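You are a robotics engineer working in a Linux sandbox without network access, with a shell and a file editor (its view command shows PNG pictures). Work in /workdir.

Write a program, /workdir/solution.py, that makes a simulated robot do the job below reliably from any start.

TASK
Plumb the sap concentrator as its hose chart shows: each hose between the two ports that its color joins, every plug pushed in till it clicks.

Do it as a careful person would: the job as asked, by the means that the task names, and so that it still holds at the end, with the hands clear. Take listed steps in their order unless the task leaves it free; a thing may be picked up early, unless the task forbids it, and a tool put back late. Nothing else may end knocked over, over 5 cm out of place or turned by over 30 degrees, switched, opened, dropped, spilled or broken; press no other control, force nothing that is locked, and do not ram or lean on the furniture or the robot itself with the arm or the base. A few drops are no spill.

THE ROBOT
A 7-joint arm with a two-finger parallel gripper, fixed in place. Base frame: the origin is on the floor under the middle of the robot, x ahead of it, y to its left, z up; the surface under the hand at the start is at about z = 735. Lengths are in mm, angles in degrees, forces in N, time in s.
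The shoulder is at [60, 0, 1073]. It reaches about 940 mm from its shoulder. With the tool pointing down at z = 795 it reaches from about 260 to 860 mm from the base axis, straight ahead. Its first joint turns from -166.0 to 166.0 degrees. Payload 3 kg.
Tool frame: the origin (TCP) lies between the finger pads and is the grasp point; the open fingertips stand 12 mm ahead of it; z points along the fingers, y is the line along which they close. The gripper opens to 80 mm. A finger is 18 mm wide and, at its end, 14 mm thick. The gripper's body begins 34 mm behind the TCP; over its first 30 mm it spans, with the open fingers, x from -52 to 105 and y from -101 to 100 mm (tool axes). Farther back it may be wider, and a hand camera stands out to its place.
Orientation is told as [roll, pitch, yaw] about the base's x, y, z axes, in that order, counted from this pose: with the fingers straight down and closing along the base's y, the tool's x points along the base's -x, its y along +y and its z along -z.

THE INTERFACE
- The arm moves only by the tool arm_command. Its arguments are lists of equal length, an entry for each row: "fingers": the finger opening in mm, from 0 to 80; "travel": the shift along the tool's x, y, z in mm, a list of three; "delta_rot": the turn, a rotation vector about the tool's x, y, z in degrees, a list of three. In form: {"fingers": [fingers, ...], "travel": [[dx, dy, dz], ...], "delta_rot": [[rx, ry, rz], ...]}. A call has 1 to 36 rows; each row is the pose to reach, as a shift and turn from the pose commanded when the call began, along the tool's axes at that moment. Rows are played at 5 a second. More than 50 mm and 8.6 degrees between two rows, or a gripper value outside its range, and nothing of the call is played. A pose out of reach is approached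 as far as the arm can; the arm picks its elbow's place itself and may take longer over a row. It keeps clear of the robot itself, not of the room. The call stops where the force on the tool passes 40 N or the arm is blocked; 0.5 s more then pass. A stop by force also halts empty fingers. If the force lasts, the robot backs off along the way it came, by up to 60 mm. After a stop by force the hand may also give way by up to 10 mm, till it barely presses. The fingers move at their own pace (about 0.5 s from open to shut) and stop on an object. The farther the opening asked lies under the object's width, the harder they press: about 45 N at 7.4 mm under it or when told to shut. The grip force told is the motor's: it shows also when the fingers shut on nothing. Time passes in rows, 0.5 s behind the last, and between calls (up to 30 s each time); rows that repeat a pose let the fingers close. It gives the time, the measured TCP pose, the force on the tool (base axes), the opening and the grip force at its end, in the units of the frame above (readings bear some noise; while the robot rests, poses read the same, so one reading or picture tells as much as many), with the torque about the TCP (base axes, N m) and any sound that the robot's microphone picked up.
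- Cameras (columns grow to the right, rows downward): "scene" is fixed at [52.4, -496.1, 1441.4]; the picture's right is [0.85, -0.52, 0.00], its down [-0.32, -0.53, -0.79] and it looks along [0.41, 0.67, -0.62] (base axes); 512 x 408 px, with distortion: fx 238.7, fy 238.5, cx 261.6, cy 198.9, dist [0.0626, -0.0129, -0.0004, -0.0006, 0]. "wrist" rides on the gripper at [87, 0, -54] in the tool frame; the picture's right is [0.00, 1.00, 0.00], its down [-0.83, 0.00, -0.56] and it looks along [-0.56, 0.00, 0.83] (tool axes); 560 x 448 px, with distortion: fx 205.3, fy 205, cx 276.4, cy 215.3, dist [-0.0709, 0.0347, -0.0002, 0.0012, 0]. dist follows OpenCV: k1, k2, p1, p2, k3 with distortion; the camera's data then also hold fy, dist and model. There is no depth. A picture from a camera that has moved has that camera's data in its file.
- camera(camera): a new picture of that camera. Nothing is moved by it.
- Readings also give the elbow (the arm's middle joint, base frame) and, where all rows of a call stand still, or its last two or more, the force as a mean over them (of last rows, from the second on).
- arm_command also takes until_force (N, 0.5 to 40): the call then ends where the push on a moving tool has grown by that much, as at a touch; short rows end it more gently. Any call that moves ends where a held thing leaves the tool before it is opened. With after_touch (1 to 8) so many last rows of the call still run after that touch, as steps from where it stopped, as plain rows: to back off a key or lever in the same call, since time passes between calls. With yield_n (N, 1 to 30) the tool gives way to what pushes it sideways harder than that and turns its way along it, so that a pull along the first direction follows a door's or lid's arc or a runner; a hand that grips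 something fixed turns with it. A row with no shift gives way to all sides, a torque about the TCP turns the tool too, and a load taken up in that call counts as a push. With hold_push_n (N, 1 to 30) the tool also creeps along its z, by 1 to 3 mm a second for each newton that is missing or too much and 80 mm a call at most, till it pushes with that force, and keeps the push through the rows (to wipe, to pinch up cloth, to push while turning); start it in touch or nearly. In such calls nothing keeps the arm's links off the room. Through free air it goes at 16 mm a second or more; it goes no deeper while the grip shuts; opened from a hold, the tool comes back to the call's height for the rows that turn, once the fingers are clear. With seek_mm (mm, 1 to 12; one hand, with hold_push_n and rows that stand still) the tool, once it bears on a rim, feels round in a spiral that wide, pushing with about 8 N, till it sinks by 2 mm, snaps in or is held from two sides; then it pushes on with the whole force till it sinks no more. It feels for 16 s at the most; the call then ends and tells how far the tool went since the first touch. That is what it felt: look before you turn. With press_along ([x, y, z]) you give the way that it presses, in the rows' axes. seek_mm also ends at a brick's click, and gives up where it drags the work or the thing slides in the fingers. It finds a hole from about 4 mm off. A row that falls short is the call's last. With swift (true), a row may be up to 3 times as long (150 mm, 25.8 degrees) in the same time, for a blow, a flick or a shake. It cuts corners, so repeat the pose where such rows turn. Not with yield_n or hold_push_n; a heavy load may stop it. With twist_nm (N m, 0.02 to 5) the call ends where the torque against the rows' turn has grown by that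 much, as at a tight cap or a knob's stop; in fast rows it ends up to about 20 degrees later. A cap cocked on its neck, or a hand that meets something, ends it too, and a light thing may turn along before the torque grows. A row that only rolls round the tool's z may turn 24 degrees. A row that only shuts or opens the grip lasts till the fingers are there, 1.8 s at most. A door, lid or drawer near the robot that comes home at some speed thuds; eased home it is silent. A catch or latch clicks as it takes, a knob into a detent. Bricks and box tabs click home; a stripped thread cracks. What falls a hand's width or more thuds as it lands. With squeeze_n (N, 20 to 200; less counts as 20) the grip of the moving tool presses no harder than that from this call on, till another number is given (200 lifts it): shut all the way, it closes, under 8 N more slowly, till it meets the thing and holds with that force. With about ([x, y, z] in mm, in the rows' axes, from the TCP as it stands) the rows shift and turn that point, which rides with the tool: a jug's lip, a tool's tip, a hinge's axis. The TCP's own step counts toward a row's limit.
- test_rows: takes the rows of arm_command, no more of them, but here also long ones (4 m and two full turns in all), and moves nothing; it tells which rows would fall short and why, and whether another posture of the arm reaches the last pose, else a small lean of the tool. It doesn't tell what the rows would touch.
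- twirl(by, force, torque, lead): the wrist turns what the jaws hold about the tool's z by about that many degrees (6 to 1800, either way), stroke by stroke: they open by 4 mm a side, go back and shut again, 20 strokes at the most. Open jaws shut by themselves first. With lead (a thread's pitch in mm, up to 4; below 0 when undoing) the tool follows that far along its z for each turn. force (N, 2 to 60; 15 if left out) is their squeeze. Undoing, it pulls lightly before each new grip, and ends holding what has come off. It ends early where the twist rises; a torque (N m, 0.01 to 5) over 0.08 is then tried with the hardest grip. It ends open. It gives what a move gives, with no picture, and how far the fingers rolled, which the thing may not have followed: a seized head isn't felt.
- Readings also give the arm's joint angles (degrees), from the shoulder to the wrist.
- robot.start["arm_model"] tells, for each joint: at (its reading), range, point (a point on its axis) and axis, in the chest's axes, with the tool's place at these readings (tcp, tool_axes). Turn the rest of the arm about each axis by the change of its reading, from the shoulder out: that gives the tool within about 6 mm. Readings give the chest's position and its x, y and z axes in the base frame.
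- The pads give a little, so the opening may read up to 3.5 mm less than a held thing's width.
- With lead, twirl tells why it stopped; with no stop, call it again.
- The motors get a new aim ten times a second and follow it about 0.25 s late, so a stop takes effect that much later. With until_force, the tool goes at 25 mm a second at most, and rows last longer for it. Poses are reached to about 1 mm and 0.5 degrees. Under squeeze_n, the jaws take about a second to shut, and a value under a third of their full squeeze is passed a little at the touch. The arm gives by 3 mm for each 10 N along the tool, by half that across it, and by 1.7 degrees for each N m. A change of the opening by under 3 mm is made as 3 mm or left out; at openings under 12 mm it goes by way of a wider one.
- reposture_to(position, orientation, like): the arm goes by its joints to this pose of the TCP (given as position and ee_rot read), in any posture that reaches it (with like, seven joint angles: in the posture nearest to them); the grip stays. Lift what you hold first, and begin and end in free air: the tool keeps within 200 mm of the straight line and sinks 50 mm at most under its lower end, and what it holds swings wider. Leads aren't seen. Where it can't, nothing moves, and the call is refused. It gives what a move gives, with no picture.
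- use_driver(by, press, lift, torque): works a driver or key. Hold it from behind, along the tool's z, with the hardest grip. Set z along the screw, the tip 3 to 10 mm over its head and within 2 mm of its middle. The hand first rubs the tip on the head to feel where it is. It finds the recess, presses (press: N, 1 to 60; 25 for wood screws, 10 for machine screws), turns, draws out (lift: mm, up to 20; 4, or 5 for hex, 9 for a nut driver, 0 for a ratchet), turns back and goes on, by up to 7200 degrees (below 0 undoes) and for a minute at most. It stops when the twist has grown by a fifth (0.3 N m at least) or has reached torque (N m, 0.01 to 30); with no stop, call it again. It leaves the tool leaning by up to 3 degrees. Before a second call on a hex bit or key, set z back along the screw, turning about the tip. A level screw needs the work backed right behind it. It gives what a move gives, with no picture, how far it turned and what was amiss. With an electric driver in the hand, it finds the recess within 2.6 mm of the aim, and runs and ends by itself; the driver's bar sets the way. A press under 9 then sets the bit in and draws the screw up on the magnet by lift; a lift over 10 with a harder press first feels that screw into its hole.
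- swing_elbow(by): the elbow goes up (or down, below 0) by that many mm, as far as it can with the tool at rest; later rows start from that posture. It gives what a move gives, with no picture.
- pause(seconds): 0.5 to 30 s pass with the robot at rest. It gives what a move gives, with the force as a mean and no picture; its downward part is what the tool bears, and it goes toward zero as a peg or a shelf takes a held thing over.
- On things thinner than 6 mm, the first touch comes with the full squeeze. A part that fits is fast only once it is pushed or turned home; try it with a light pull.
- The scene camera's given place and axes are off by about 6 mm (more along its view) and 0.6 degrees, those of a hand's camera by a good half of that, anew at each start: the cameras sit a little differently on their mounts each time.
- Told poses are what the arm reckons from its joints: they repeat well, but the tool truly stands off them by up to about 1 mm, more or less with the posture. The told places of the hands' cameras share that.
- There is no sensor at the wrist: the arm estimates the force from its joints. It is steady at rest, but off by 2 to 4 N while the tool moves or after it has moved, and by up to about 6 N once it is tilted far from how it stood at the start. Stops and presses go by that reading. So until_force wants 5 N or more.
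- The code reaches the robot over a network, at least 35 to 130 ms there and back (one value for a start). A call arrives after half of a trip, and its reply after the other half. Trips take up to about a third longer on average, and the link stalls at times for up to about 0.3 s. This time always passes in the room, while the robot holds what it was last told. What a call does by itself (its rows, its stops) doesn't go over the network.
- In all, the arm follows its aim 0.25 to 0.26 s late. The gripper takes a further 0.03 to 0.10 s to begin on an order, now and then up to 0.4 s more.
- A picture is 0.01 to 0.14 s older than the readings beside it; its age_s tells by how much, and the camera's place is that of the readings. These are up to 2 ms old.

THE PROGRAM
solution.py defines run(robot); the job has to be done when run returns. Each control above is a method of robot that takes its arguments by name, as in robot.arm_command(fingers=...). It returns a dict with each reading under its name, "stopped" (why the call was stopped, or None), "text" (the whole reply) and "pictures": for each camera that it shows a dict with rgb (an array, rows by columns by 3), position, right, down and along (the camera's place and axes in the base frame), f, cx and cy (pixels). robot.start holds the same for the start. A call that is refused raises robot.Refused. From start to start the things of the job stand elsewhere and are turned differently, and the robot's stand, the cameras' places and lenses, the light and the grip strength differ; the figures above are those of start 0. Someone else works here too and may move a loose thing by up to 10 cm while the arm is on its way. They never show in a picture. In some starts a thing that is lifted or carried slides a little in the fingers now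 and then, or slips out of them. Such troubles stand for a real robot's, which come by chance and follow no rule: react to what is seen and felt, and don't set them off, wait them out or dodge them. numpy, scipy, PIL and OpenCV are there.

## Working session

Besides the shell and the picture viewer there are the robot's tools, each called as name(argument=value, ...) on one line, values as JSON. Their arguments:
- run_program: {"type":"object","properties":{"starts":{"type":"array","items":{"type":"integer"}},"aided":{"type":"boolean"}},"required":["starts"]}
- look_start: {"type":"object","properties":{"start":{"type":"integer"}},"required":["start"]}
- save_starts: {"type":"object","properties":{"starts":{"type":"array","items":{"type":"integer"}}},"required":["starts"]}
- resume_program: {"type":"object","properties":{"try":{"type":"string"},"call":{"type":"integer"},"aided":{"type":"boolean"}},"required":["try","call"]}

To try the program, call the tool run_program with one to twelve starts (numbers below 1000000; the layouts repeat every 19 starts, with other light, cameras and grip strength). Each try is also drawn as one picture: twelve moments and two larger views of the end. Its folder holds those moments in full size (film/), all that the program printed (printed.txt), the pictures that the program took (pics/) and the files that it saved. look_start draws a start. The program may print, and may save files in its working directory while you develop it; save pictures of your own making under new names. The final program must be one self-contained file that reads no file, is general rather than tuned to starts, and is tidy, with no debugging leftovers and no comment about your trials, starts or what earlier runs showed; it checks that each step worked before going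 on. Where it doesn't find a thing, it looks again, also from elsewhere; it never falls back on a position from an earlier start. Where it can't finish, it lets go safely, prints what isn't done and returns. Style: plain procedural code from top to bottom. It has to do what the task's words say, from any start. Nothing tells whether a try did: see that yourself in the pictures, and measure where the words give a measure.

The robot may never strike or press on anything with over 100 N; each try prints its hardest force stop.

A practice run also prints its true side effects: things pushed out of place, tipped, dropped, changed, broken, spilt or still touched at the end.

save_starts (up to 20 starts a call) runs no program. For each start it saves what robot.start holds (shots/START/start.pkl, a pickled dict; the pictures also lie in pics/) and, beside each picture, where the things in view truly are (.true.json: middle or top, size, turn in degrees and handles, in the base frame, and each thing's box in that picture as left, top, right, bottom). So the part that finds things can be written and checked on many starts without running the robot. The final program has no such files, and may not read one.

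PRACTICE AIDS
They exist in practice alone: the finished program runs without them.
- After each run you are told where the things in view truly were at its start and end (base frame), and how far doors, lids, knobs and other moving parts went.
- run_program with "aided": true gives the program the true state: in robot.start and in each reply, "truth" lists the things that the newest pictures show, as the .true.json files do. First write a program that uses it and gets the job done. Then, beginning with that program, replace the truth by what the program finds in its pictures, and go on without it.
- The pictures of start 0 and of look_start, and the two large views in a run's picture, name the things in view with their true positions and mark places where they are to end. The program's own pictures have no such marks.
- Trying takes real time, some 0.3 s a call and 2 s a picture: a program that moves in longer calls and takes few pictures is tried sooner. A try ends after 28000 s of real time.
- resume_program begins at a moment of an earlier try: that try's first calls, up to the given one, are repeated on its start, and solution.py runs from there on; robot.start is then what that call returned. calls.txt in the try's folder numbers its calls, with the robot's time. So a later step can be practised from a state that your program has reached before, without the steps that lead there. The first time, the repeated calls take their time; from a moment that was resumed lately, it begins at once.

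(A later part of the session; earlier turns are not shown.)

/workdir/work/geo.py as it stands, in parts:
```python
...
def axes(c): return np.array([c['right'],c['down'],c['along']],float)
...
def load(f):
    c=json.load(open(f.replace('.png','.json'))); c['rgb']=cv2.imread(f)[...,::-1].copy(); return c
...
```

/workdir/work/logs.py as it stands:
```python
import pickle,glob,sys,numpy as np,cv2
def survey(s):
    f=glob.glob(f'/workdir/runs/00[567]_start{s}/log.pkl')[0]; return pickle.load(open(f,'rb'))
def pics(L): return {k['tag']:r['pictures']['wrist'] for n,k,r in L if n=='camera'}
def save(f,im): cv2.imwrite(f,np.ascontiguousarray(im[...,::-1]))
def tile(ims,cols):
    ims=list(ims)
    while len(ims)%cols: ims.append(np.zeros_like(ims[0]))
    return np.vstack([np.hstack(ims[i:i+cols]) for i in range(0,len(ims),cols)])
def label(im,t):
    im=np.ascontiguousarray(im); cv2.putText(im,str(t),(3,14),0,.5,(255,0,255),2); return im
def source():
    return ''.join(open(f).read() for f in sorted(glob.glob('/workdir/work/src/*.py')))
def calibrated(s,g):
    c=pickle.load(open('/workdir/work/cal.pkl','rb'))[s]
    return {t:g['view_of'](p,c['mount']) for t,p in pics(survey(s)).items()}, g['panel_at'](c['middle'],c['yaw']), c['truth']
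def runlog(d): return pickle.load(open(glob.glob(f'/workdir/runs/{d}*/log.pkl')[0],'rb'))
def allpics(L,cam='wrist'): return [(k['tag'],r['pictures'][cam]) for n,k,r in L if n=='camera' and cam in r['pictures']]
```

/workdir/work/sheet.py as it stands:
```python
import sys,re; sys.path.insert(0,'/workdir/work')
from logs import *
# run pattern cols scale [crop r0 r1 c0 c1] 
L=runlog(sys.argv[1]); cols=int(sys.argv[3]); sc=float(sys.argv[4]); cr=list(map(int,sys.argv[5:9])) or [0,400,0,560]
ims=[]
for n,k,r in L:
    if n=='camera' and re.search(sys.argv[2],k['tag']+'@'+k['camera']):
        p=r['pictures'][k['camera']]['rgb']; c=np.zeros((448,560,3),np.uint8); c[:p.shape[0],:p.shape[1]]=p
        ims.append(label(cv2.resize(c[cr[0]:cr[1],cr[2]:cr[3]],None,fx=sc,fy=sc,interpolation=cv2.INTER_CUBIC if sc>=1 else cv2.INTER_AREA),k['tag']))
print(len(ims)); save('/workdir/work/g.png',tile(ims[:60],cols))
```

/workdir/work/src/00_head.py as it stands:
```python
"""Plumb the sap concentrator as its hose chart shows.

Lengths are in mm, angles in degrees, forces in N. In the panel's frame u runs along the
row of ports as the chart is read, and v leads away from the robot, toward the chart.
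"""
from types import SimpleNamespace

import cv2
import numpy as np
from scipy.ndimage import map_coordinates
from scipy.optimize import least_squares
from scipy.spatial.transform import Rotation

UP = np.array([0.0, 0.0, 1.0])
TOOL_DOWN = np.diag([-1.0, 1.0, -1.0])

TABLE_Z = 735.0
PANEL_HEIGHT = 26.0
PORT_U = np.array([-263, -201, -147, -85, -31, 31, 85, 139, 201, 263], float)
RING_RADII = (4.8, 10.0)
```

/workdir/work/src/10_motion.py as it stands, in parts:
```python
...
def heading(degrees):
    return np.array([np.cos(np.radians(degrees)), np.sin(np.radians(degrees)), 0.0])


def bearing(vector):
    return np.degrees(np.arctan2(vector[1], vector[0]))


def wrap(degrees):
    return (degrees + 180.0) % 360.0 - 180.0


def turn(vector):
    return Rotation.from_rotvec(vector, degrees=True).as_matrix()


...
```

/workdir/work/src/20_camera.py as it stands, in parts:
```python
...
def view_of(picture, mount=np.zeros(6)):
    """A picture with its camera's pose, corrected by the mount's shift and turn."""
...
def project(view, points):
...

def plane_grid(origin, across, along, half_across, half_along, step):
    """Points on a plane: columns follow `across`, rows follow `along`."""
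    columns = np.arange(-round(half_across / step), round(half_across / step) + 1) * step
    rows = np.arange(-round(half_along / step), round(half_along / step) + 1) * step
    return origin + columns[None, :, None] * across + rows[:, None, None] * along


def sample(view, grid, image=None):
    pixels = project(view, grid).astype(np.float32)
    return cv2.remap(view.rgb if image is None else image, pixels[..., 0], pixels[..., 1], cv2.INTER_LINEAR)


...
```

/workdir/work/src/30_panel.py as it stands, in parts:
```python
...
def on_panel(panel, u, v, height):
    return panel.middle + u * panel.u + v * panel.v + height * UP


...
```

View /workdir/work/g.png

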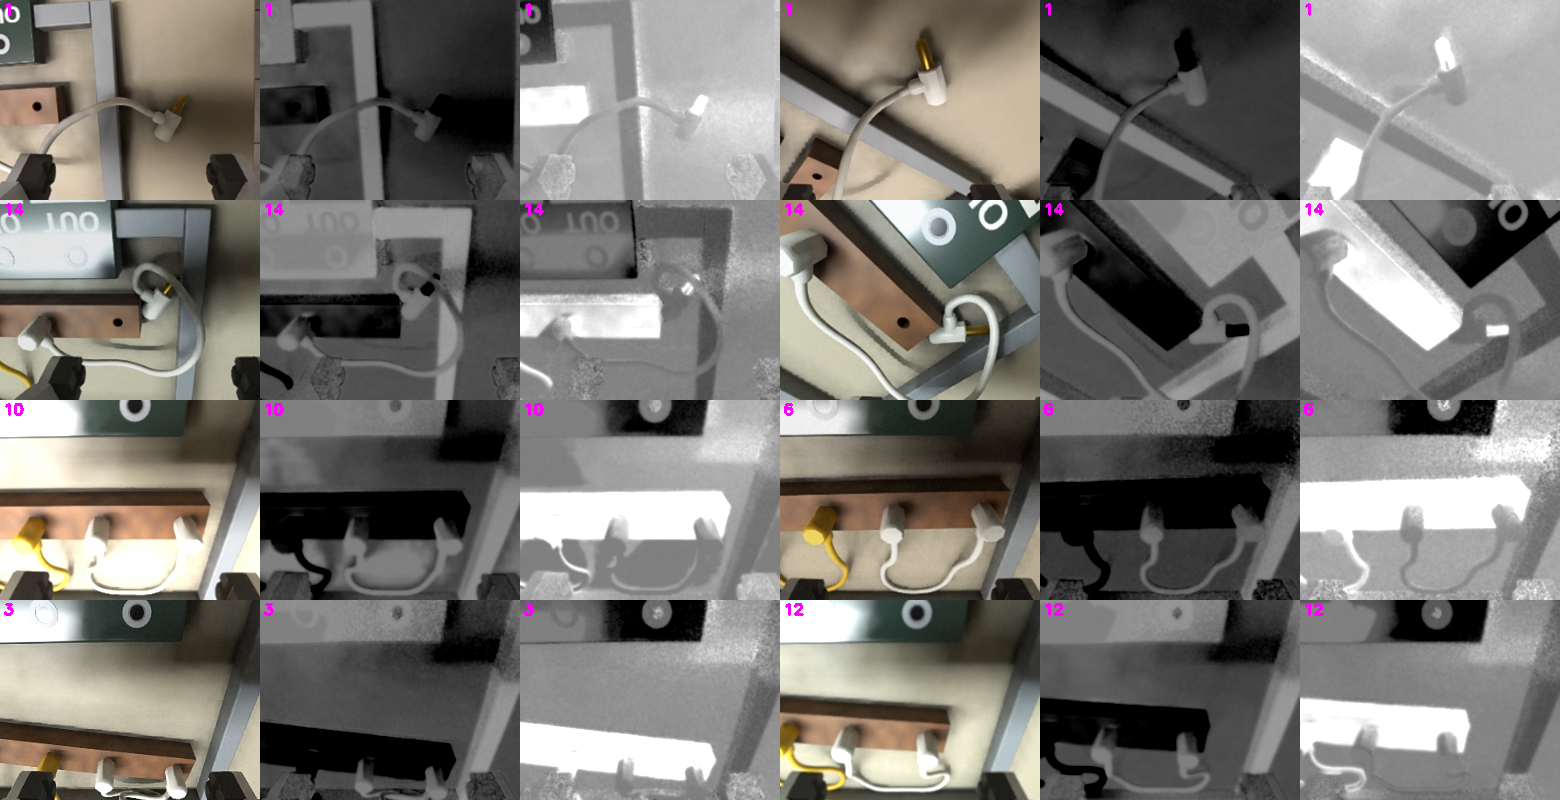

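```bash
cd /workdir; cat > work/a4.py <<'E'
import sys; sys.path.insert(0,'work')
from logs import *
exec(source())
W=900
im=np.full((W,W,3),40,np.uint8)
def xy(f): return int(W*0.62+f[0]*170), int(W*0.55-f[1]*200)
for k in np.arange(-3,2.1,.5):
    cv2.line(im,xy((k,-3)),xy((k,3)),(70,70,70)); cv2.line(im,xy((-4,k)),xy((3,k)),(70,70,70))
    cv2.putText(im,str(k),xy((k,-1.9)),0,.4,(255,255,255)); cv2.putText(im,str(k),xy((-3.2,k)),0,.4,(255,255,255))
col=dict(white=(255,255,255),yellow=(255,255,0),green=(0,255,0),blue=(60,120,255),red=(255,0,0),rest=(170,100,50),table=(255,150,255),panel=(0,130,130),rail=(150,150,200),brass=(255,140,0))
S={k:[] for k in col}
for s in range(1,20):
    V,P,T=calibrated(s,globals())
    T=T.values() if isinstance(T,dict) else T
    for t,v in V.items():
        if not t.startswith(('low','end','over')): continue
        f=np.log(cv2.GaussianBlur(v.rgb.astype(np.float32),(0,0),.7)+4)
        F=np.dstack([f[...,2]-(f[...,0]+f[...,1])/2,f[...,0]-f[...,1],f.mean(2)])
        def add(n,p):
            q=project(v,p)
            if 10<q[0]<550 and 10<q[1]<265 and np.linalg.norm(p-v.place)<380: S[n].append(F[int(round(q[1])),int(round(q[0]))])
        for o in T:
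            if 'plug' in o['name'] and o['tilt']<10:
                g=np.array(o['centre'])-4.5*heading(o['yaw']+90); g[2]=761
                for h in (8,18,28): add(o['name'].split()[0],g+h*UP)
                add('rest',g+18*P.u-12*P.v) if abs((g-P.middle)@P.u)<200 else 0
        for u in range(-250,251,100): add('table',on_panel(P,u,-110,-26)); add('panel',on_panel(P,u,15,0))
        for u in (-359,359): add('rail',on_panel(P,u,0,-6))
for n,L in S.items():
    if not L: continue
    L=np.array(L); print(n,len(L),np.percentile(L,[2,10,50,90,98],axis=0).T.round(2).tolist())
    for f in L: cv2.circle(im,xy(f),1,col[n],-1)
save('work/g.png',im)
E
python3 work/a4.py; python3 - <<'E'
import pickle
c=pickle.load(open('/workdir/work/cal.pkl','rb'))
T=c[1]['truth']; print(type(T)); 
for t in (T.values() if isinstance(T,dict) else T): print({k:v for k,v in t.items() if k!='box'})
E
```

```text
white 312 [[-0.25, -0.18, -0.06, 0.01, 0.05], [-0.07, -0.03, 0.01, 0.07, 0.11], [4.24, 4.55, 5.22, 5.55, 5.56]]
yellow 547 [[-1.94, -1.75, -1.44, -0.68, -0.26], [-0.0, 0.02, 0.23, 0.33, 0.38], [3.62, 3.88, 4.51, 5.29, 5.46]]
green 570 [[-0.49, -0.36, -0.14, -0.03, 0.03], [-0.98, -0.9, -0.7, -0.46, -0.32], [3.3, 3.57, 4.21, 5.01, 5.22]]
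blue 558 [[0.22, 0.35, 0.75, 0.91, 0.99], [-0.74, -0.68, -0.52, -0.24, -0.14], [3.49, 3.76, 4.34, 5.22, 5.41]]
red 330 [[-0.96, -0.88, -0.69, -0.39, -0.29], [0.51, 0.74, 1.05, 1.23, 1.31], [3.27, 3.49, 3.95, 4.92, 5.2]]
rest 599 [[-0.7, -0.58, -0.38, -0.23, -0.16], [0.13, 0.18, 0.27, 0.36, 0.41], [3.24, 4.33, 4.78, 5.08, 5.28]]
table 106 [[-0.21, -0.21, -0.15, -0.05, -0.03], [-0.04, -0.02, 0.04, 0.07, 0.08], [4.96, 5.07, 5.27, 5.46, 5.54]]
panel 484 [[-0.15, -0.08, 0.0, 0.1, 0.14], [-0.35, -0.3, -0.17, -0.01, 0.01], [3.18, 3.5, 4.15, 5.5, 5.56]]
rail 75 [[-0.06, -0.03, 0.03, 0.13, 0.13], [-0.11, -0.1, -0.03, 0.0, 0.02], [4.23, 4.34, 5.06, 5.29, 5.44]]
<class 'list'>
{'name': 'white hose plug', 'centre': [152.0, 734.0, 743.0], 'size': [17.0, 26.0, 50.0], 'yaw': -85.0, 'tilt': 90, 'foot_top_z': [735.0, 752.0]}
{'name': 'white hose plug', 'centre': [283.0, 583.0, 766.0], 'size': [17.0, 26.0, 50.0], 'yaw': -32.0, 'tilt': 4, 'foot_top_z': [740.0, 792.0]}
{'name': 'yellow hose plug', 'centre': [324.0, 541.0, 766.0], 'size': [17.0, 26.0, 50.0], 'yaw': -45.0, 'tilt': 0, 'foot_top_z': [741.0, 791.0]}
{'name': 'yellow hose plug', 'centre': [375.0, 491.0, 766.0], 'size': [17.0, 26.0, 50.0], 'yaw': -45.0, 'tilt': 0, 'foot_top_z': [741.0, 791.0]}
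{'name': 'green hose plug', 'centre': [414.0, 451.0, 766.0], 'size': [17.0, 26.0, 50.0], 'yaw': -45.0, 'tilt': 0, 'foot_top_z': [741.0, 791.0]}
{'name': 'green hose plug', 'centre': [465.0, 400.0, 766.0], 'size': [17.0, 26.0, 50.0], 'yaw': -45.0, 'tilt': 0, 'foot_top_z': [741.0, 791.0]}
{'name': 'blue hose plug', 'centre': [505.0, 360.0, 766.0], 'size': [17.0, 26.0, 50.0], 'yaw': -45.0, 'tilt': 0, 'foot_top_z': [741.0, 791.0]}
{'name': 'blue hose plug', 'centre': [556.0, 309.0, 766.0], 'size': [17.0, 26.0, 50.0], 'yaw': -45.0, 'tilt': 0, 'foot_top_z': [741.0, 791.0]}
{'name': 'red hose plug', 'centre': [595.0, 270.0, 766.0], 'size': [17.0, 26.0, 50.0], 'yaw': -45.0, 'tilt': 0, 'foot_top_z': [741.0, 791.0]}
{'name': 'red hose plug', 'centre': [646.0, 219.0, 766.0], 'size': [17.0, 26.0, 50.0], 'yaw': -45.0, 'tilt': 0, 'foot_top_z': [741.0, 791.0]}
{'name': 'hose rest', 'centre': [436.0, 422.0, 748.0], 'size': [624.0, 36.0, 26.0], 'yaw': -45.0, 'tilt': 0, 'foot_top_z': [735.0, 761.0]}
```

View /workdir/work/g.png

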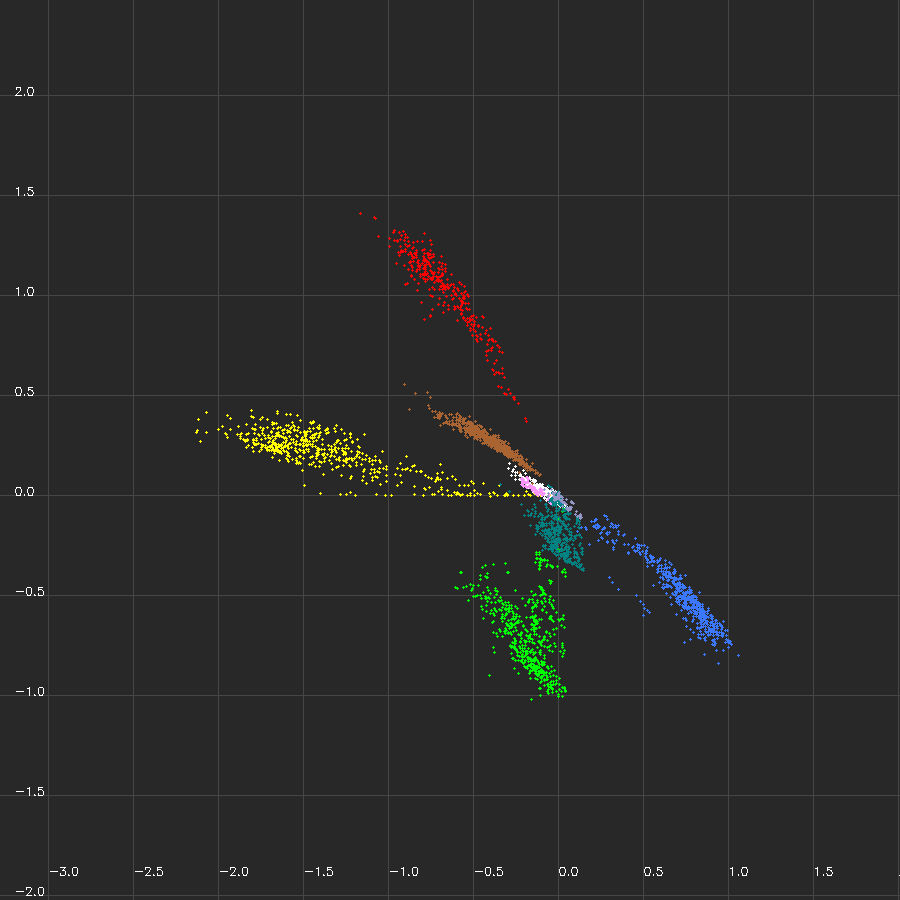

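```bash
cd /workdir; cat > work/src/40_plugs.py <<'E'

# ---------------------------------------------------------------- seeing plugs

def ramp(value, low, high):
    return np.clip((value - low) / (high - low), 0, 1)


def shades(rgb):
    """Blueness, redness and brightness as logarithms, which shadows change little."""
    red, green, blue = np.moveaxis(np.log(cv2.GaussianBlur(rgb.astype(np.float32), (0, 0), 0.6) + 4), -1, 0)
    return blue - (red + green) / 2, red - green, (red + green + blue) / 3


def tint(rgb, colour):
    """How surely each pixel has a colour, from 0 to 1."""
    blue, red, light = shades(rgb)
    tests = {"red": [ramp(red + 0.55 * blue, 0.1, 0.45), ramp(red, 0.2, 0.6)],
             "yellow": [ramp(-blue - 1.5 * red, 0.15, 0.7), ramp(red, -0.25, -0.05)],
             "green": [ramp(-red - 0.8 * blue, 0.2, 0.6), ramp(-red, 0.1, 0.35)],
             "blue": [ramp(blue, 0.1, 0.55), ramp(-red, 0.05, 0.2)],
             "white": [ramp(-np.abs(blue + 0.08), -0.4, -0.2), ramp(-np.abs(red), -0.2, -0.1), ramp(light, 3.6, 4.2)],
             "brass": [ramp(-blue, 0.45, 1.0), ramp(-blue - 1.5 * red, 0.1, 0.4), ramp(red, -0.1, 0.05)],
             "wood": [ramp(red, 0.08, 0.18), ramp(-np.abs(red + 0.55 * blue - 0.06), -0.2, -0.1)]}
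    return np.min(tests[colour] + [ramp(light, 2.4, 3.0)], 0).astype(np.float32)


def evidence(view, colour):
    """Layers for fitting a part: its colour, then what has to change across its outline."""
    own = tint(view.rgb, colour)
    if colour != "white":
        return np.dstack([own, own])
    blue, red, light = shades(view.rgb)
    return np.dstack([own, blue / 0.25, red / 0.2, light / 0.9])


def outline(eye, start, end, radius, capped):
    """Points on the silhouettes of cylinders, with their outward normals."""
    axis = (end - start) / np.linalg.norm(end - start, axis=-1, keepdims=True)
    sight = (start + end) / 2 - eye
    sight /= np.linalg.norm(sight, axis=-1, keepdims=True)
    side = np.cross(axis, sight)
    side /= np.linalg.norm(side, axis=-1, keepdims=True) + 1e-9
    onward = np.cross(sight, side)
    squash = np.abs((axis * sight).sum(-1, keepdims=True))
    count = int(np.linalg.norm(end[0] - start[0]) / 4)
    points = [start + (end - start) * (k + 0.5) / count + sign * radius * side for k in range(count) for sign in (1, -1)]
    normals = [side, -side] * count
    for cap, sign in ((start, -1), (end, 1))[2 - capped:]:
        for across in np.linspace(-0.9, 0.9, int(radius * 0.8)):
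            out = sign * np.sqrt(1 - across ** 2)
            points.append(cap + radius * (across * side + out * squash * onward))
            normal = across * squash * side + out * onward
            normals.append(normal / np.linalg.norm(normal, axis=-1, keepdims=True))
    return np.stack(points, 1), np.stack(normals, 1)


def part_score(view, layers, feet, axes, part, margin):
    """How well a part of a plug shows in a view, for many poses at once."""
    start, end, radius, capped = part
    start, end = feet + axes @ start, feet + axes @ end
    points, normals = outline(view.place, start, end, radius, capped)
    inner, outer = (sample(view, points + sign * margin * normals, layers) for sign in (-1, 1))
    change = inner[..., 1:] - outer[..., 1:]
    edge = change[..., 0] if change.shape[-1] == 1 else np.tanh(1.5 * np.linalg.norm(change, axis=-1))
    middle = (start + end)[:, None] / 2
    core = sample(view, (points + middle) / 2, layers)[..., 0]
    return (inner[..., 0] * edge * (0.4 + 0.6 * core)).mean(1)


def plug_scorer(views, colour, pin):
    """A function that rates poses of a plug by how well they fit the views."""
    layers = [(evidence(view, colour), evidence(view, "brass")) for view in views]

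    def score(feet, axes, margin):
        total = 0.0
        for view, (own, brass) in zip(views, layers):
            total += 0.65 * part_score(view, own, feet, axes, PLUG_BODY, margin)
            total += 0.35 * part_score(view, own, feet, axes, PLUG_BARB, margin)
            if pin:
                total += 0.45 * part_score(view, brass, feet, axes, PLUG_PIN, margin)
        return total / len(views)
    return score


def refine_plug(score, foot, axes, shift, spin, rounds=14, count=250):
    """Climb to the best pose nearby, trying shifts and turns of about these sizes (base axes)."""
    random = np.random.default_rng(0)
    mean, spread = np.zeros(6), np.diag(np.r_[shift, spin].astype(float) ** 2)
    lever = np.array([0.0, 0.0, 12.0])
    for margin in np.linspace(2.6, 1.2, rounds):
        tries = random.multivariate_normal(mean, spread, count)
        turned = turn(tries[:, 3:]) @ axes
        feet = foot + axes @ lever + tries[:, :3] - turned @ lever
        scores = score(feet, turned, margin)
        best = tries[np.argsort(-scores)[:count // 8]]
        spread = 0.3 * spread + 0.7 * (best - mean).T @ (best - mean) / len(best)
        mean = best.mean(0)
    turned = turn(mean[3:]) @ axes
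    foot = foot + axes @ lever + mean[:3] - turned @ lever
    return SimpleNamespace(foot=foot, axes=turned, score=float(score(foot[None], turned[None], 1.5)[0]))

E
python3 - <<'E'
import re
p='/workdir/work/src/00_head.py'; s=open(p).read()
s=s.replace('''RING_RADII = (4.8, 10.0)
''','''RING_RADII = (4.8, 10.0)

# A plug's frame has its origin at the foot of the body, z up the body and y along the hose barb.
# Each part is a cylinder: start, end, radius and the number of its ends that can be seen.
PLUG_BODY = (np.array([0.0, 0.0, 0.0]), np.array([0.0, 0.0, 30.0]), 8.7, 2)
PLUG_BARB = (np.array([0.0, 9.0, 12.0]), np.array([0.0, 25.0, 12.0]), 3.8, 0)
PLUG_PIN = (np.array([0.0, 0.0, 0.0]), np.array([0.0, 0.0, -20.0]), 4.0, 1)
''')
open(p,'w').write(s)
E
cat > work/draw.py <<'E'
from logs import *
def overlay(g,view,plugs,centre,half=45,scale=3,pin=True):
    """crop around centre (3D) with plug outlines"""
    q=g['project'](view,centre); r=max(20,int(half*205/np.linalg.norm(centre-view.place)*1.2)); k=half*scale/r
    M=np.array([[k,0,half*scale-k*q[0]],[0,k,half*scale-k*q[1]]])
    im=cv2.warpAffine(view.rgb,M,(2*half*scale,2*half*scale),flags=cv2.INTER_CUBIC)
    for p in plugs:
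        for part,c in ((g['PLUG_BODY'],(255,0,255)),(g['PLUG_BARB'],(0,255,255)),(g['PLUG_PIN'],(0,255,0)))[:3 if pin else 2]:
            pts,_=g['outline'](view.place,(p.foot+p.axes@part[0])[None],(p.foot+p.axes@part[1])[None],part[2],part[3])
            for x in g['project'](view,pts[0]):
                y=M@[x[0],x[1],1]; cv2.circle(im,(int(round(y[0])),int(round(y[1]))),1,c,-1)
    return im
E
cat > work/a5.py <<'E'
import sys,time; sys.path.insert(0,'work')
from draw import *
exec(source())
ims=[];E=[]
for s in range(1,20):
    V,P,T=calibrated(s,globals()); out=[]
    for o in T:
        if 'plug' in o['name'] and o['tilt']<10:
            g=np.array(o['centre'])-4.5*heading(o['yaw']+90); g[2]=761
            u=(g-P.middle)@P.u; col=o['name'].split()[0]
            tags=sorted([t for t in V if t.startswith('low')],key=lambda t:abs(int(t[3:])-u))[:2]
            vs=[V[t] for t in tags]
            t0=time.time()
            p=refine_plug(plug_scorer(vs,col,False),g+[2,-2,0],turn([0,0,P.yaw+10]),(3,3,.3),(1,1,30))
            d=p.foot+20*p.axes[:,2]-g; e=[d@P.u,d@P.v,wrap(bearing(p.axes[:,1])-90-o['yaw']),p.score]
            E.append((s,col,*e)); out.append('%s %.1f %.1f %d %.2f'%(col[0],*e))
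            if (s,col) in((10,'white'),(2,'red'),(1,'yellow')): ims+=[overlay(globals(),v,[p],g+15*UP,pin=False) for v in vs]
    if s in(1,3,10): print(s,' | '.join(out))
print(time.time()-t0)
for c in ('white','yellow','green','blue','red'):
    a=np.array([e[2:] for e in E if e[1]==c and e[0]!=4]); print(c,a.mean(0).round(2),a.std(0).round(2),np.abs(a).max(0).round(2),a[:,3].min().round(2))
save('work/g.png',tile(ims,5))
E
python3 work/a5.py
```

```text
1 w -1.2 1.2 -3 0.46 | y -1.3 0.6 -2 0.67 | y -0.9 -0.3 -1 0.73 | g -1.3 1.7 -5 0.60 | g -0.2 0.5 -2 0.62 | b -2.0 1.9 -4 0.56 | b -0.5 1.8 3 0.51 | r -0.4 0.3 0 0.68 | r -1.1 0.2 1 0.71
3 w 2.5 0.3 -50 0.75 | w 1.4 1.4 55 0.56 | y 2.6 0.6 0 0.48 | y 2.1 1.1 -14 0.56 | g 0.5 1.4 -2 0.59 | g 1.6 1.0 -4 0.63 | b 1.4 2.0 1 0.48 | b 0.7 1.3 -2 0.63 | r 0.8 0.6 -2 0.72 | r 0.8 0.5 0 0.73
10 w -0.6 -0.9 -1 0.52 | w -1.4 -0.9 -54 0.48 | y -1.6 -0.6 -3 0.58 | y -1.3 -0.7 0 0.46 | g -2.1 1.3 -2 0.48 | g -1.4 1.0 -1 0.50 | b -2.4 1.2 -6 0.38 | b -1.7 0.3 -2 0.33 | r -1.3 -0.2 -3 0.60 | r -1.6 -0.1 9 0.60
0.11881089210510254
white [  0.51  -0.67 -12.29   0.59] [ 1.03  0.88 31.25  0.06] [ 2.54  2.37 63.22  0.75] 0.46
yellow [ 0.22 -0.23 -1.16  0.65] [1.05 0.76 2.6  0.06] [ 2.56  2.2  14.45  0.75] 0.46
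green [ 0.04  0.74 -1.78  0.61] [1.08 0.82 2.43 0.05] [2.67 2.17 7.82 0.72] 0.48
blue [-0.15  1.2  -1.89  0.53] [1.13 0.74 3.1  0.09] [ 2.63  2.52 11.03  0.71] 0.33
red [-0.23 -0.06 -0.15  0.66] [1.02 0.7  2.87 0.06] [2.36 2.03 9.36 0.73] 0.38
```

View /workdir/work/g.png

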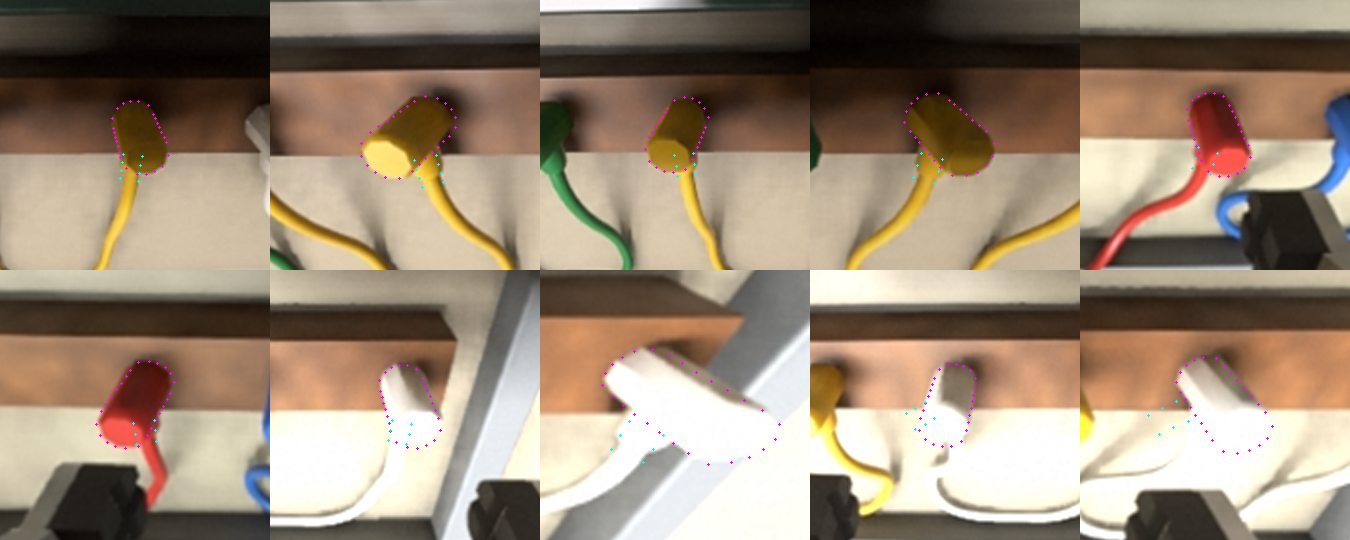

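```bash
cd /workdir; cat > work/a6.py <<'E'
import sys,time; sys.path.insert(0,'work')
from draw import *
exec(source())
V,P,T=calibrated(18,globals())
L=survey(18)
sc=view_of(L[0][2]['pictures']['scene'])
im=cv2.resize(sc.rgb,None,fx=3,fy=3,interpolation=cv2.INTER_CUBIC)
for u in (-300,0,300):
  for v in (200,250,300):
    a,b=project(sc,on_panel(P,u,v,-26))*3+1,project(sc,on_panel(P,u,v,100))*3+1
    cv2.line(im,tuple(a.astype(int)),tuple(b.astype(int)),(255,0,255),1)
im=im[200:1200,500:]
print([ (t['name'],t['centre'],t['size']) for t in L[0][2]['truth'] if 'plug' not in t['name']])
save('work/g.png',im)
E
python3 work/a6.py
```

```text
Traceback (most recent call last):
  File "/workdir/work/a6.py", line 13, in <module>
    print([ (t['name'],t['centre'],t['size']) for t in L[0][2]['truth'] if 'plug' not in t['name']])
                                   ~^^^^^^^^
KeyError: 'size'
```

View /workdir/work/g.png

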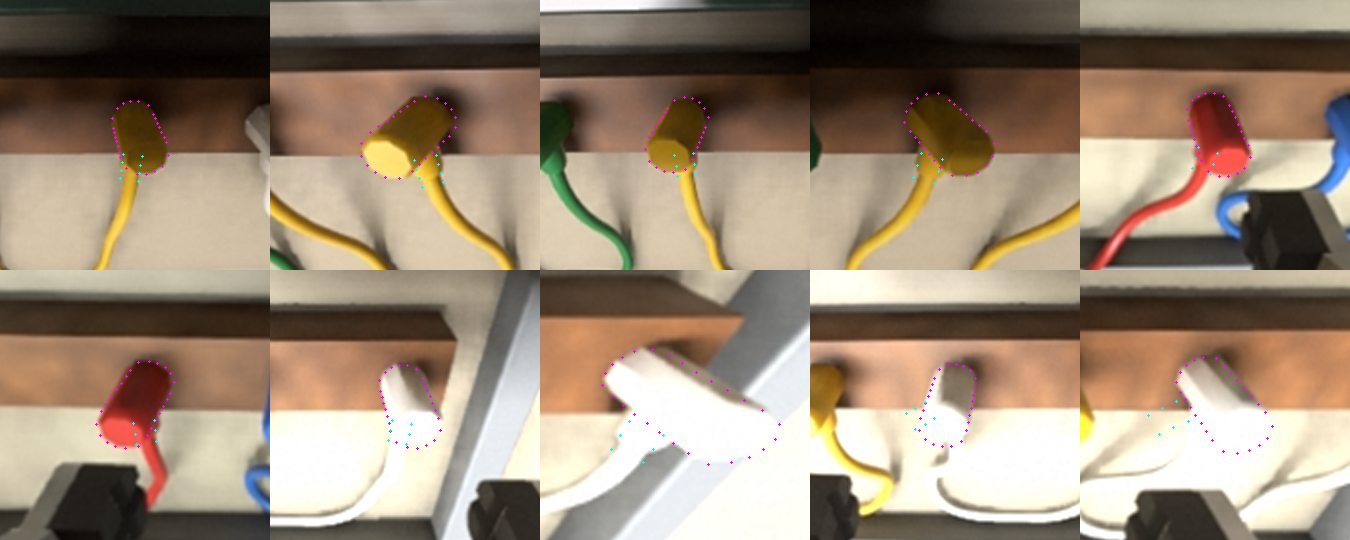

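```bash
cd /workdir; sed -i "s/t\['size'\]/t.get('size')/" work/a6.py; python3 work/a6.py
```

```text
[('white hose', [629.0, -211.0, 751.0], None), ('yellow hose', [539.0, -301.0, 751.0], None), ('green hose', [448.0, -392.0, 751.0], None), ('blue hose', [358.0, -482.0, 751.0], None), ('red hose', [207.0, -607.0, 756.0], None), ('hose rest', [387.0, -330.0, 748.0], [624.0, 36.0, 26.0])]
```

View /workdir/work/g.png

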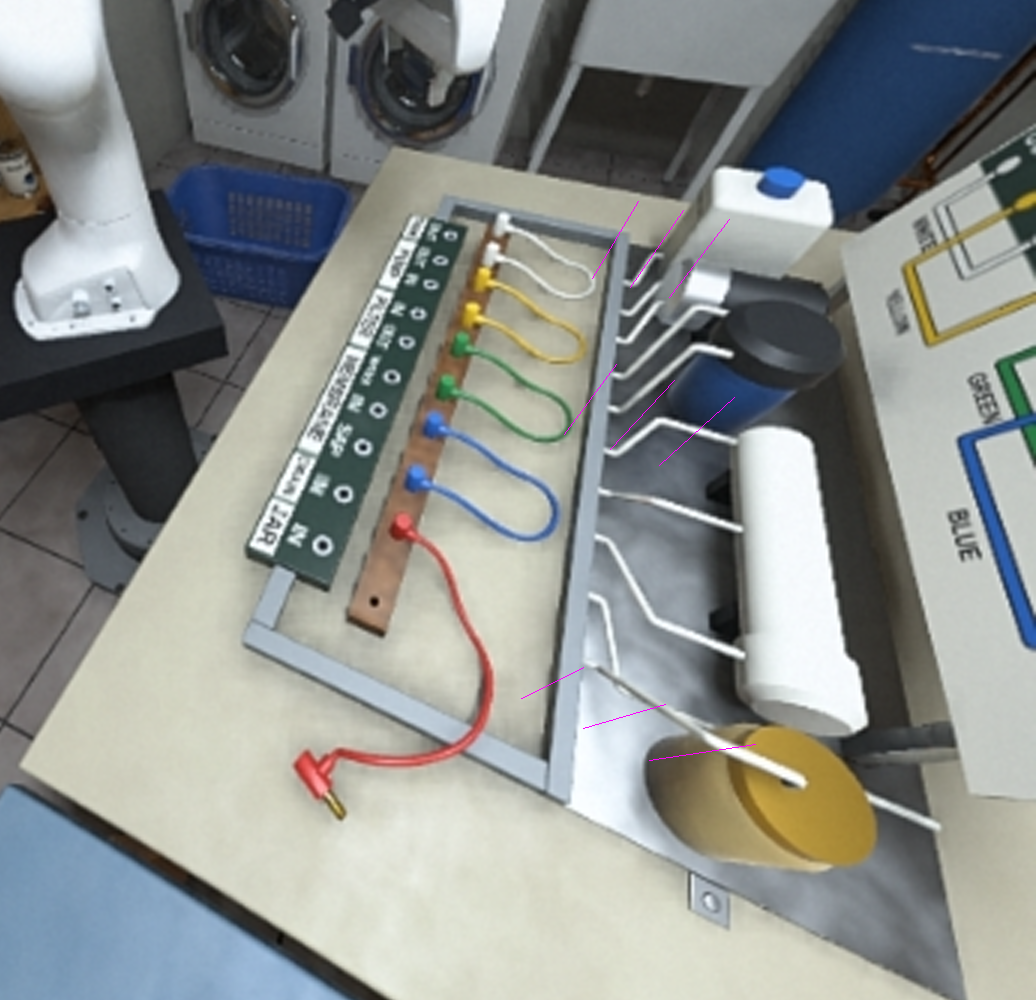

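```bash
cd /workdir
python3 - <<'E'
p='/workdir/work/src/40_plugs.py'; s=open(p).read()
s=s.replace('''    return (inner[..., 0] * edge * (0.4 + 0.6 * core)).mean(1)
''','''    support = inner[..., 0] * edge * (0.4 + 0.6 * core)
    return 0.3 * support.mean(1) + 0.7 * np.minimum(support[:, ::2], support[:, 1::2]).mean(1)
''')
s=s.replace('''        for across in np.linspace(-0.9, 0.9, int(radius * 0.8)):
''','''        for across in np.outer(np.linspace(0.9, 0.25, int(radius / 2.5)), (1, -1)).ravel():
''')
s=s.replace('''    def score(feet, axes, margin):
        total = 0.0
        for view, (own, brass) in zip(views, layers):
            total += 0.65 * part_score(view, own, feet, axes, PLUG_BODY, margin)
            total += 0.35 * part_score(view, own, feet, axes, PLUG_BARB, margin)
''','''    def score(feet, axes, margin, barb=True):
        total = 0.0
        for view, (own, brass) in zip(views, layers):
            total += 0.65 * part_score(view, own, feet, axes, PLUG_BODY, margin)
            if barb:
                total += 0.35 * part_score(view, own, feet, axes, PLUG_BARB, margin)
''')
s+='''
def likely_places(views, colour, radius, grid, count):
    """The places of a grid where a ball of this colour would agree best with the views."""
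    votes = []
    for view in views:
        blur = radius * view.focal[0] / np.linalg.norm(grid.mean((0, 1)) - view.place) / 1.5
        vote = sample(view, grid, cv2.GaussianBlur(tint(view.rgb, colour), (0, 0), blur))
        votes.append(np.where(in_sight(view, grid), vote, np.nan))
    votes = np.sort(np.reshape(votes, (len(views), -1)), 0)
    seen = np.isfinite(votes).sum(0)
    votes = np.nan_to_num(votes)
    agreement = (seen > 1) * (votes[0] + votes.sum(0) / np.maximum(seen, 1)) / 2
    places, chosen = grid.reshape(-1, 3), []
    while len(chosen) < count and agreement.max() > 0.15:
        chosen.append(places[agreement.argmax()])
        agreement[np.linalg.norm(places - chosen[-1], axis=1) < 1.2 * radius] = 0
    return chosen


def search_plug(views, colour, grid):
    """The best pose of a plug anywhere on a grid of places, however it lies, or None."""
    score = plug_scorer(views, colour, pin=True)
    by_pin = colour == "white"
    anchor = np.array([0.0, 0.0, -10.0 if by_pin else 15.0])
    places = likely_places(views, "brass" if by_pin else colour, 4 if by_pin else 7, grid, 40)
    turns = Rotation.random(500, random_state=0).as_matrix()
    rolls = turn(np.outer(np.arange(0, 360, 15), UP))
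    starts = []
    for place in places:
        scores = score(place - turns @ anchor, turns, 3.0, barb=False)
        starts += [(scores[k], place - turns[k] @ anchor, turns[k]) for k in np.argsort(-scores)[:2]]
    found = []
    for _, foot, axes in sorted(starts, key=lambda start: -start[0])[:10]:
        rough = refine_plug(lambda *pose: score(*pose, barb=False), foot, axes, (3, 3, 3), (12, 12, 12), rounds=6)
        for flip, foot in ((np.eye(3), rough.foot), (np.diag([-1, 1, -1]), rough.foot + 30 * rough.axes[:, 2])):
            choices = rough.axes @ flip @ rolls
            scores = score(np.tile(foot, (len(rolls), 1)), choices, 2.0)
            found.append((scores.max(), foot, choices[scores.argmax()]))
    found = [refine_plug(score, foot, axes, (2, 2, 2), (8, 8, 8)) for _, foot, axes in sorted(found, key=lambda f: -f[0])[:4]]
    return max(found, key=lambda plug: plug.score, default=None)

'''
open(p,'w').write(s)
p='/workdir/work/src/20_camera.py'; s=open(p).read()
s=s.replace('''def plane_grid(''','''def in_sight(view, points):
    """Whether points fall into the part of the hand camera's picture that the hand leaves free."""
    pixels = project(view, points)
    return ((pixels > 3) & (pixels < [view.rgb.shape[1] - 4, 0.62 * len(view.rgb)])).all(-1)


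def plane_grid(''')
open(p,'w').write(s)
E
cat > work/a7.py <<'E'
import sys,time; sys.path.insert(0,'work')
from draw import *
exec(source())
ims=[]
for s in (1,2,5,14,18):
    V,P,T=calibrated(s,globals())
    o=[t for t in T if 'plug' in t['name'] and t['tilt']>30][0]; col=o['name'].split()[0]
    vs=[V[f'lie{i}'] for i in range(3)]; c=np.array(o['centre']); 
    grid=np.vstack([plane_grid(np.r_[c[:2]+[8,-5],z],P.u,P.v,50,50,2.5) for z in np.arange(739,785,3)])
    t0=time.time(); p=search_plug(vs,col,grid)
    cen=p.foot+p.axes@[0,4.5,5]
    print(s,round(time.time()-t0,1),round(p.score,2),(cen-c).round(1),'tilt',np.degrees(np.arccos(p.axes[2,2])).round(),o['tilt'],'barb elev',np.degrees(np.arcsin(p.axes[2,1])).round(),'xyaw',round(bearing(p.axes[:,0])),o['yaw'])
    ims+=[overlay(globals(),v,[p],c) for v in vs]
save('work/g.png',tile(ims,6))
E
python3 work/a7.py; python3 work/a5.py | tail -5 ; python3 work/a7.py >/dev/null
```

```text
1 2.1 0.88 [0.1 1.  0.6] tilt 90.0 90 barb elev 2.0 xyaw 117 -85.0
2 1.8 0.8 [-1.  -0.8  0.4] tilt 86.0 90 barb elev 14.0 xyaw -33 -49.0
5 1.8 0.55 [-1.6  0.3  1.7] tilt 86.0 90 barb elev 2.0 xyaw 141 96.0
14 1.7 0.78 [ 0.1 -0.5  1.8] tilt 91.0 90 barb elev 9.0 xyaw 94 100.0
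18 1.9 0.82 [-0.2 -0.5  0.1] tilt 84.0 85 barb elev 9.0 xyaw -128 -126.0
white [  0.4   -0.46 -14.14   0.49] [ 0.96  0.91 39.37  0.08] [  2.22   2.36 138.25   0.67] 0.32
yellow [ 0.22 -0.55 -0.33  0.53] [1.02 0.8  2.35 0.06] [2.49 2.32 9.84 0.66] 0.37
green [ 0.18  0.64 -0.35  0.43] [1.16 1.1  1.8  0.06] [2.83 2.62 5.23 0.57] 0.35
blue [-0.02  1.29 -0.64  0.37] [1.15 1.17 2.54 0.08] [2.61 3.44 7.97 0.54] 0.21
red [-0.15 -0.01 -0.44  0.53] [0.94 0.7  1.38 0.06] [2.06 1.57 4.26 0.64] 0.33
```

View /workdir/work/g.png

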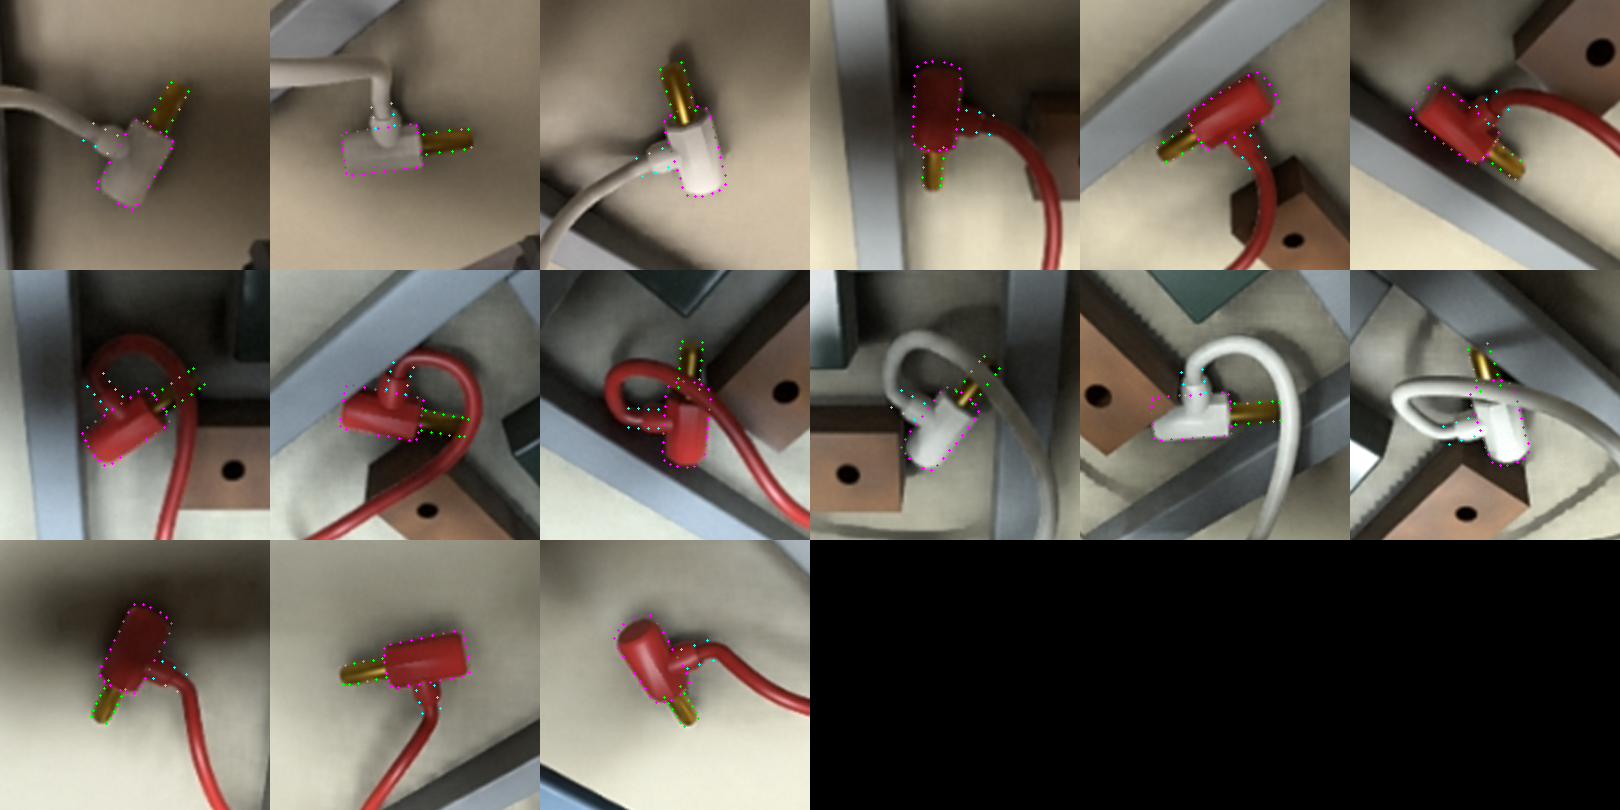

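```bash
cd /workdir
python3 work/sheet.py 008 'chart@wrist' 1 2 0 448 0 560
```

```text
1
```

View /workdir/work/g.png

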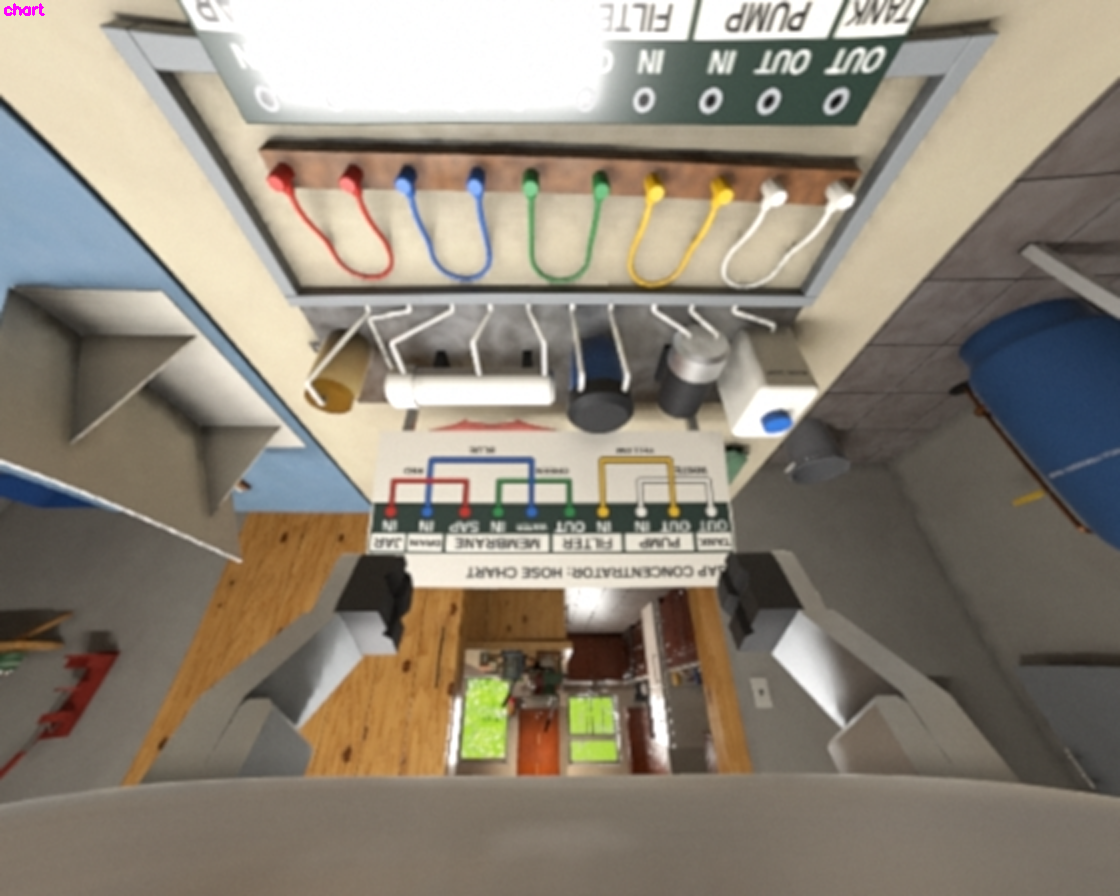

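```bash
cd /workdir; python3 work/sheet.py 008 '(lifted|hover)[02469]@wrist' 5 2 190 340 205 355
```

```text
10
```

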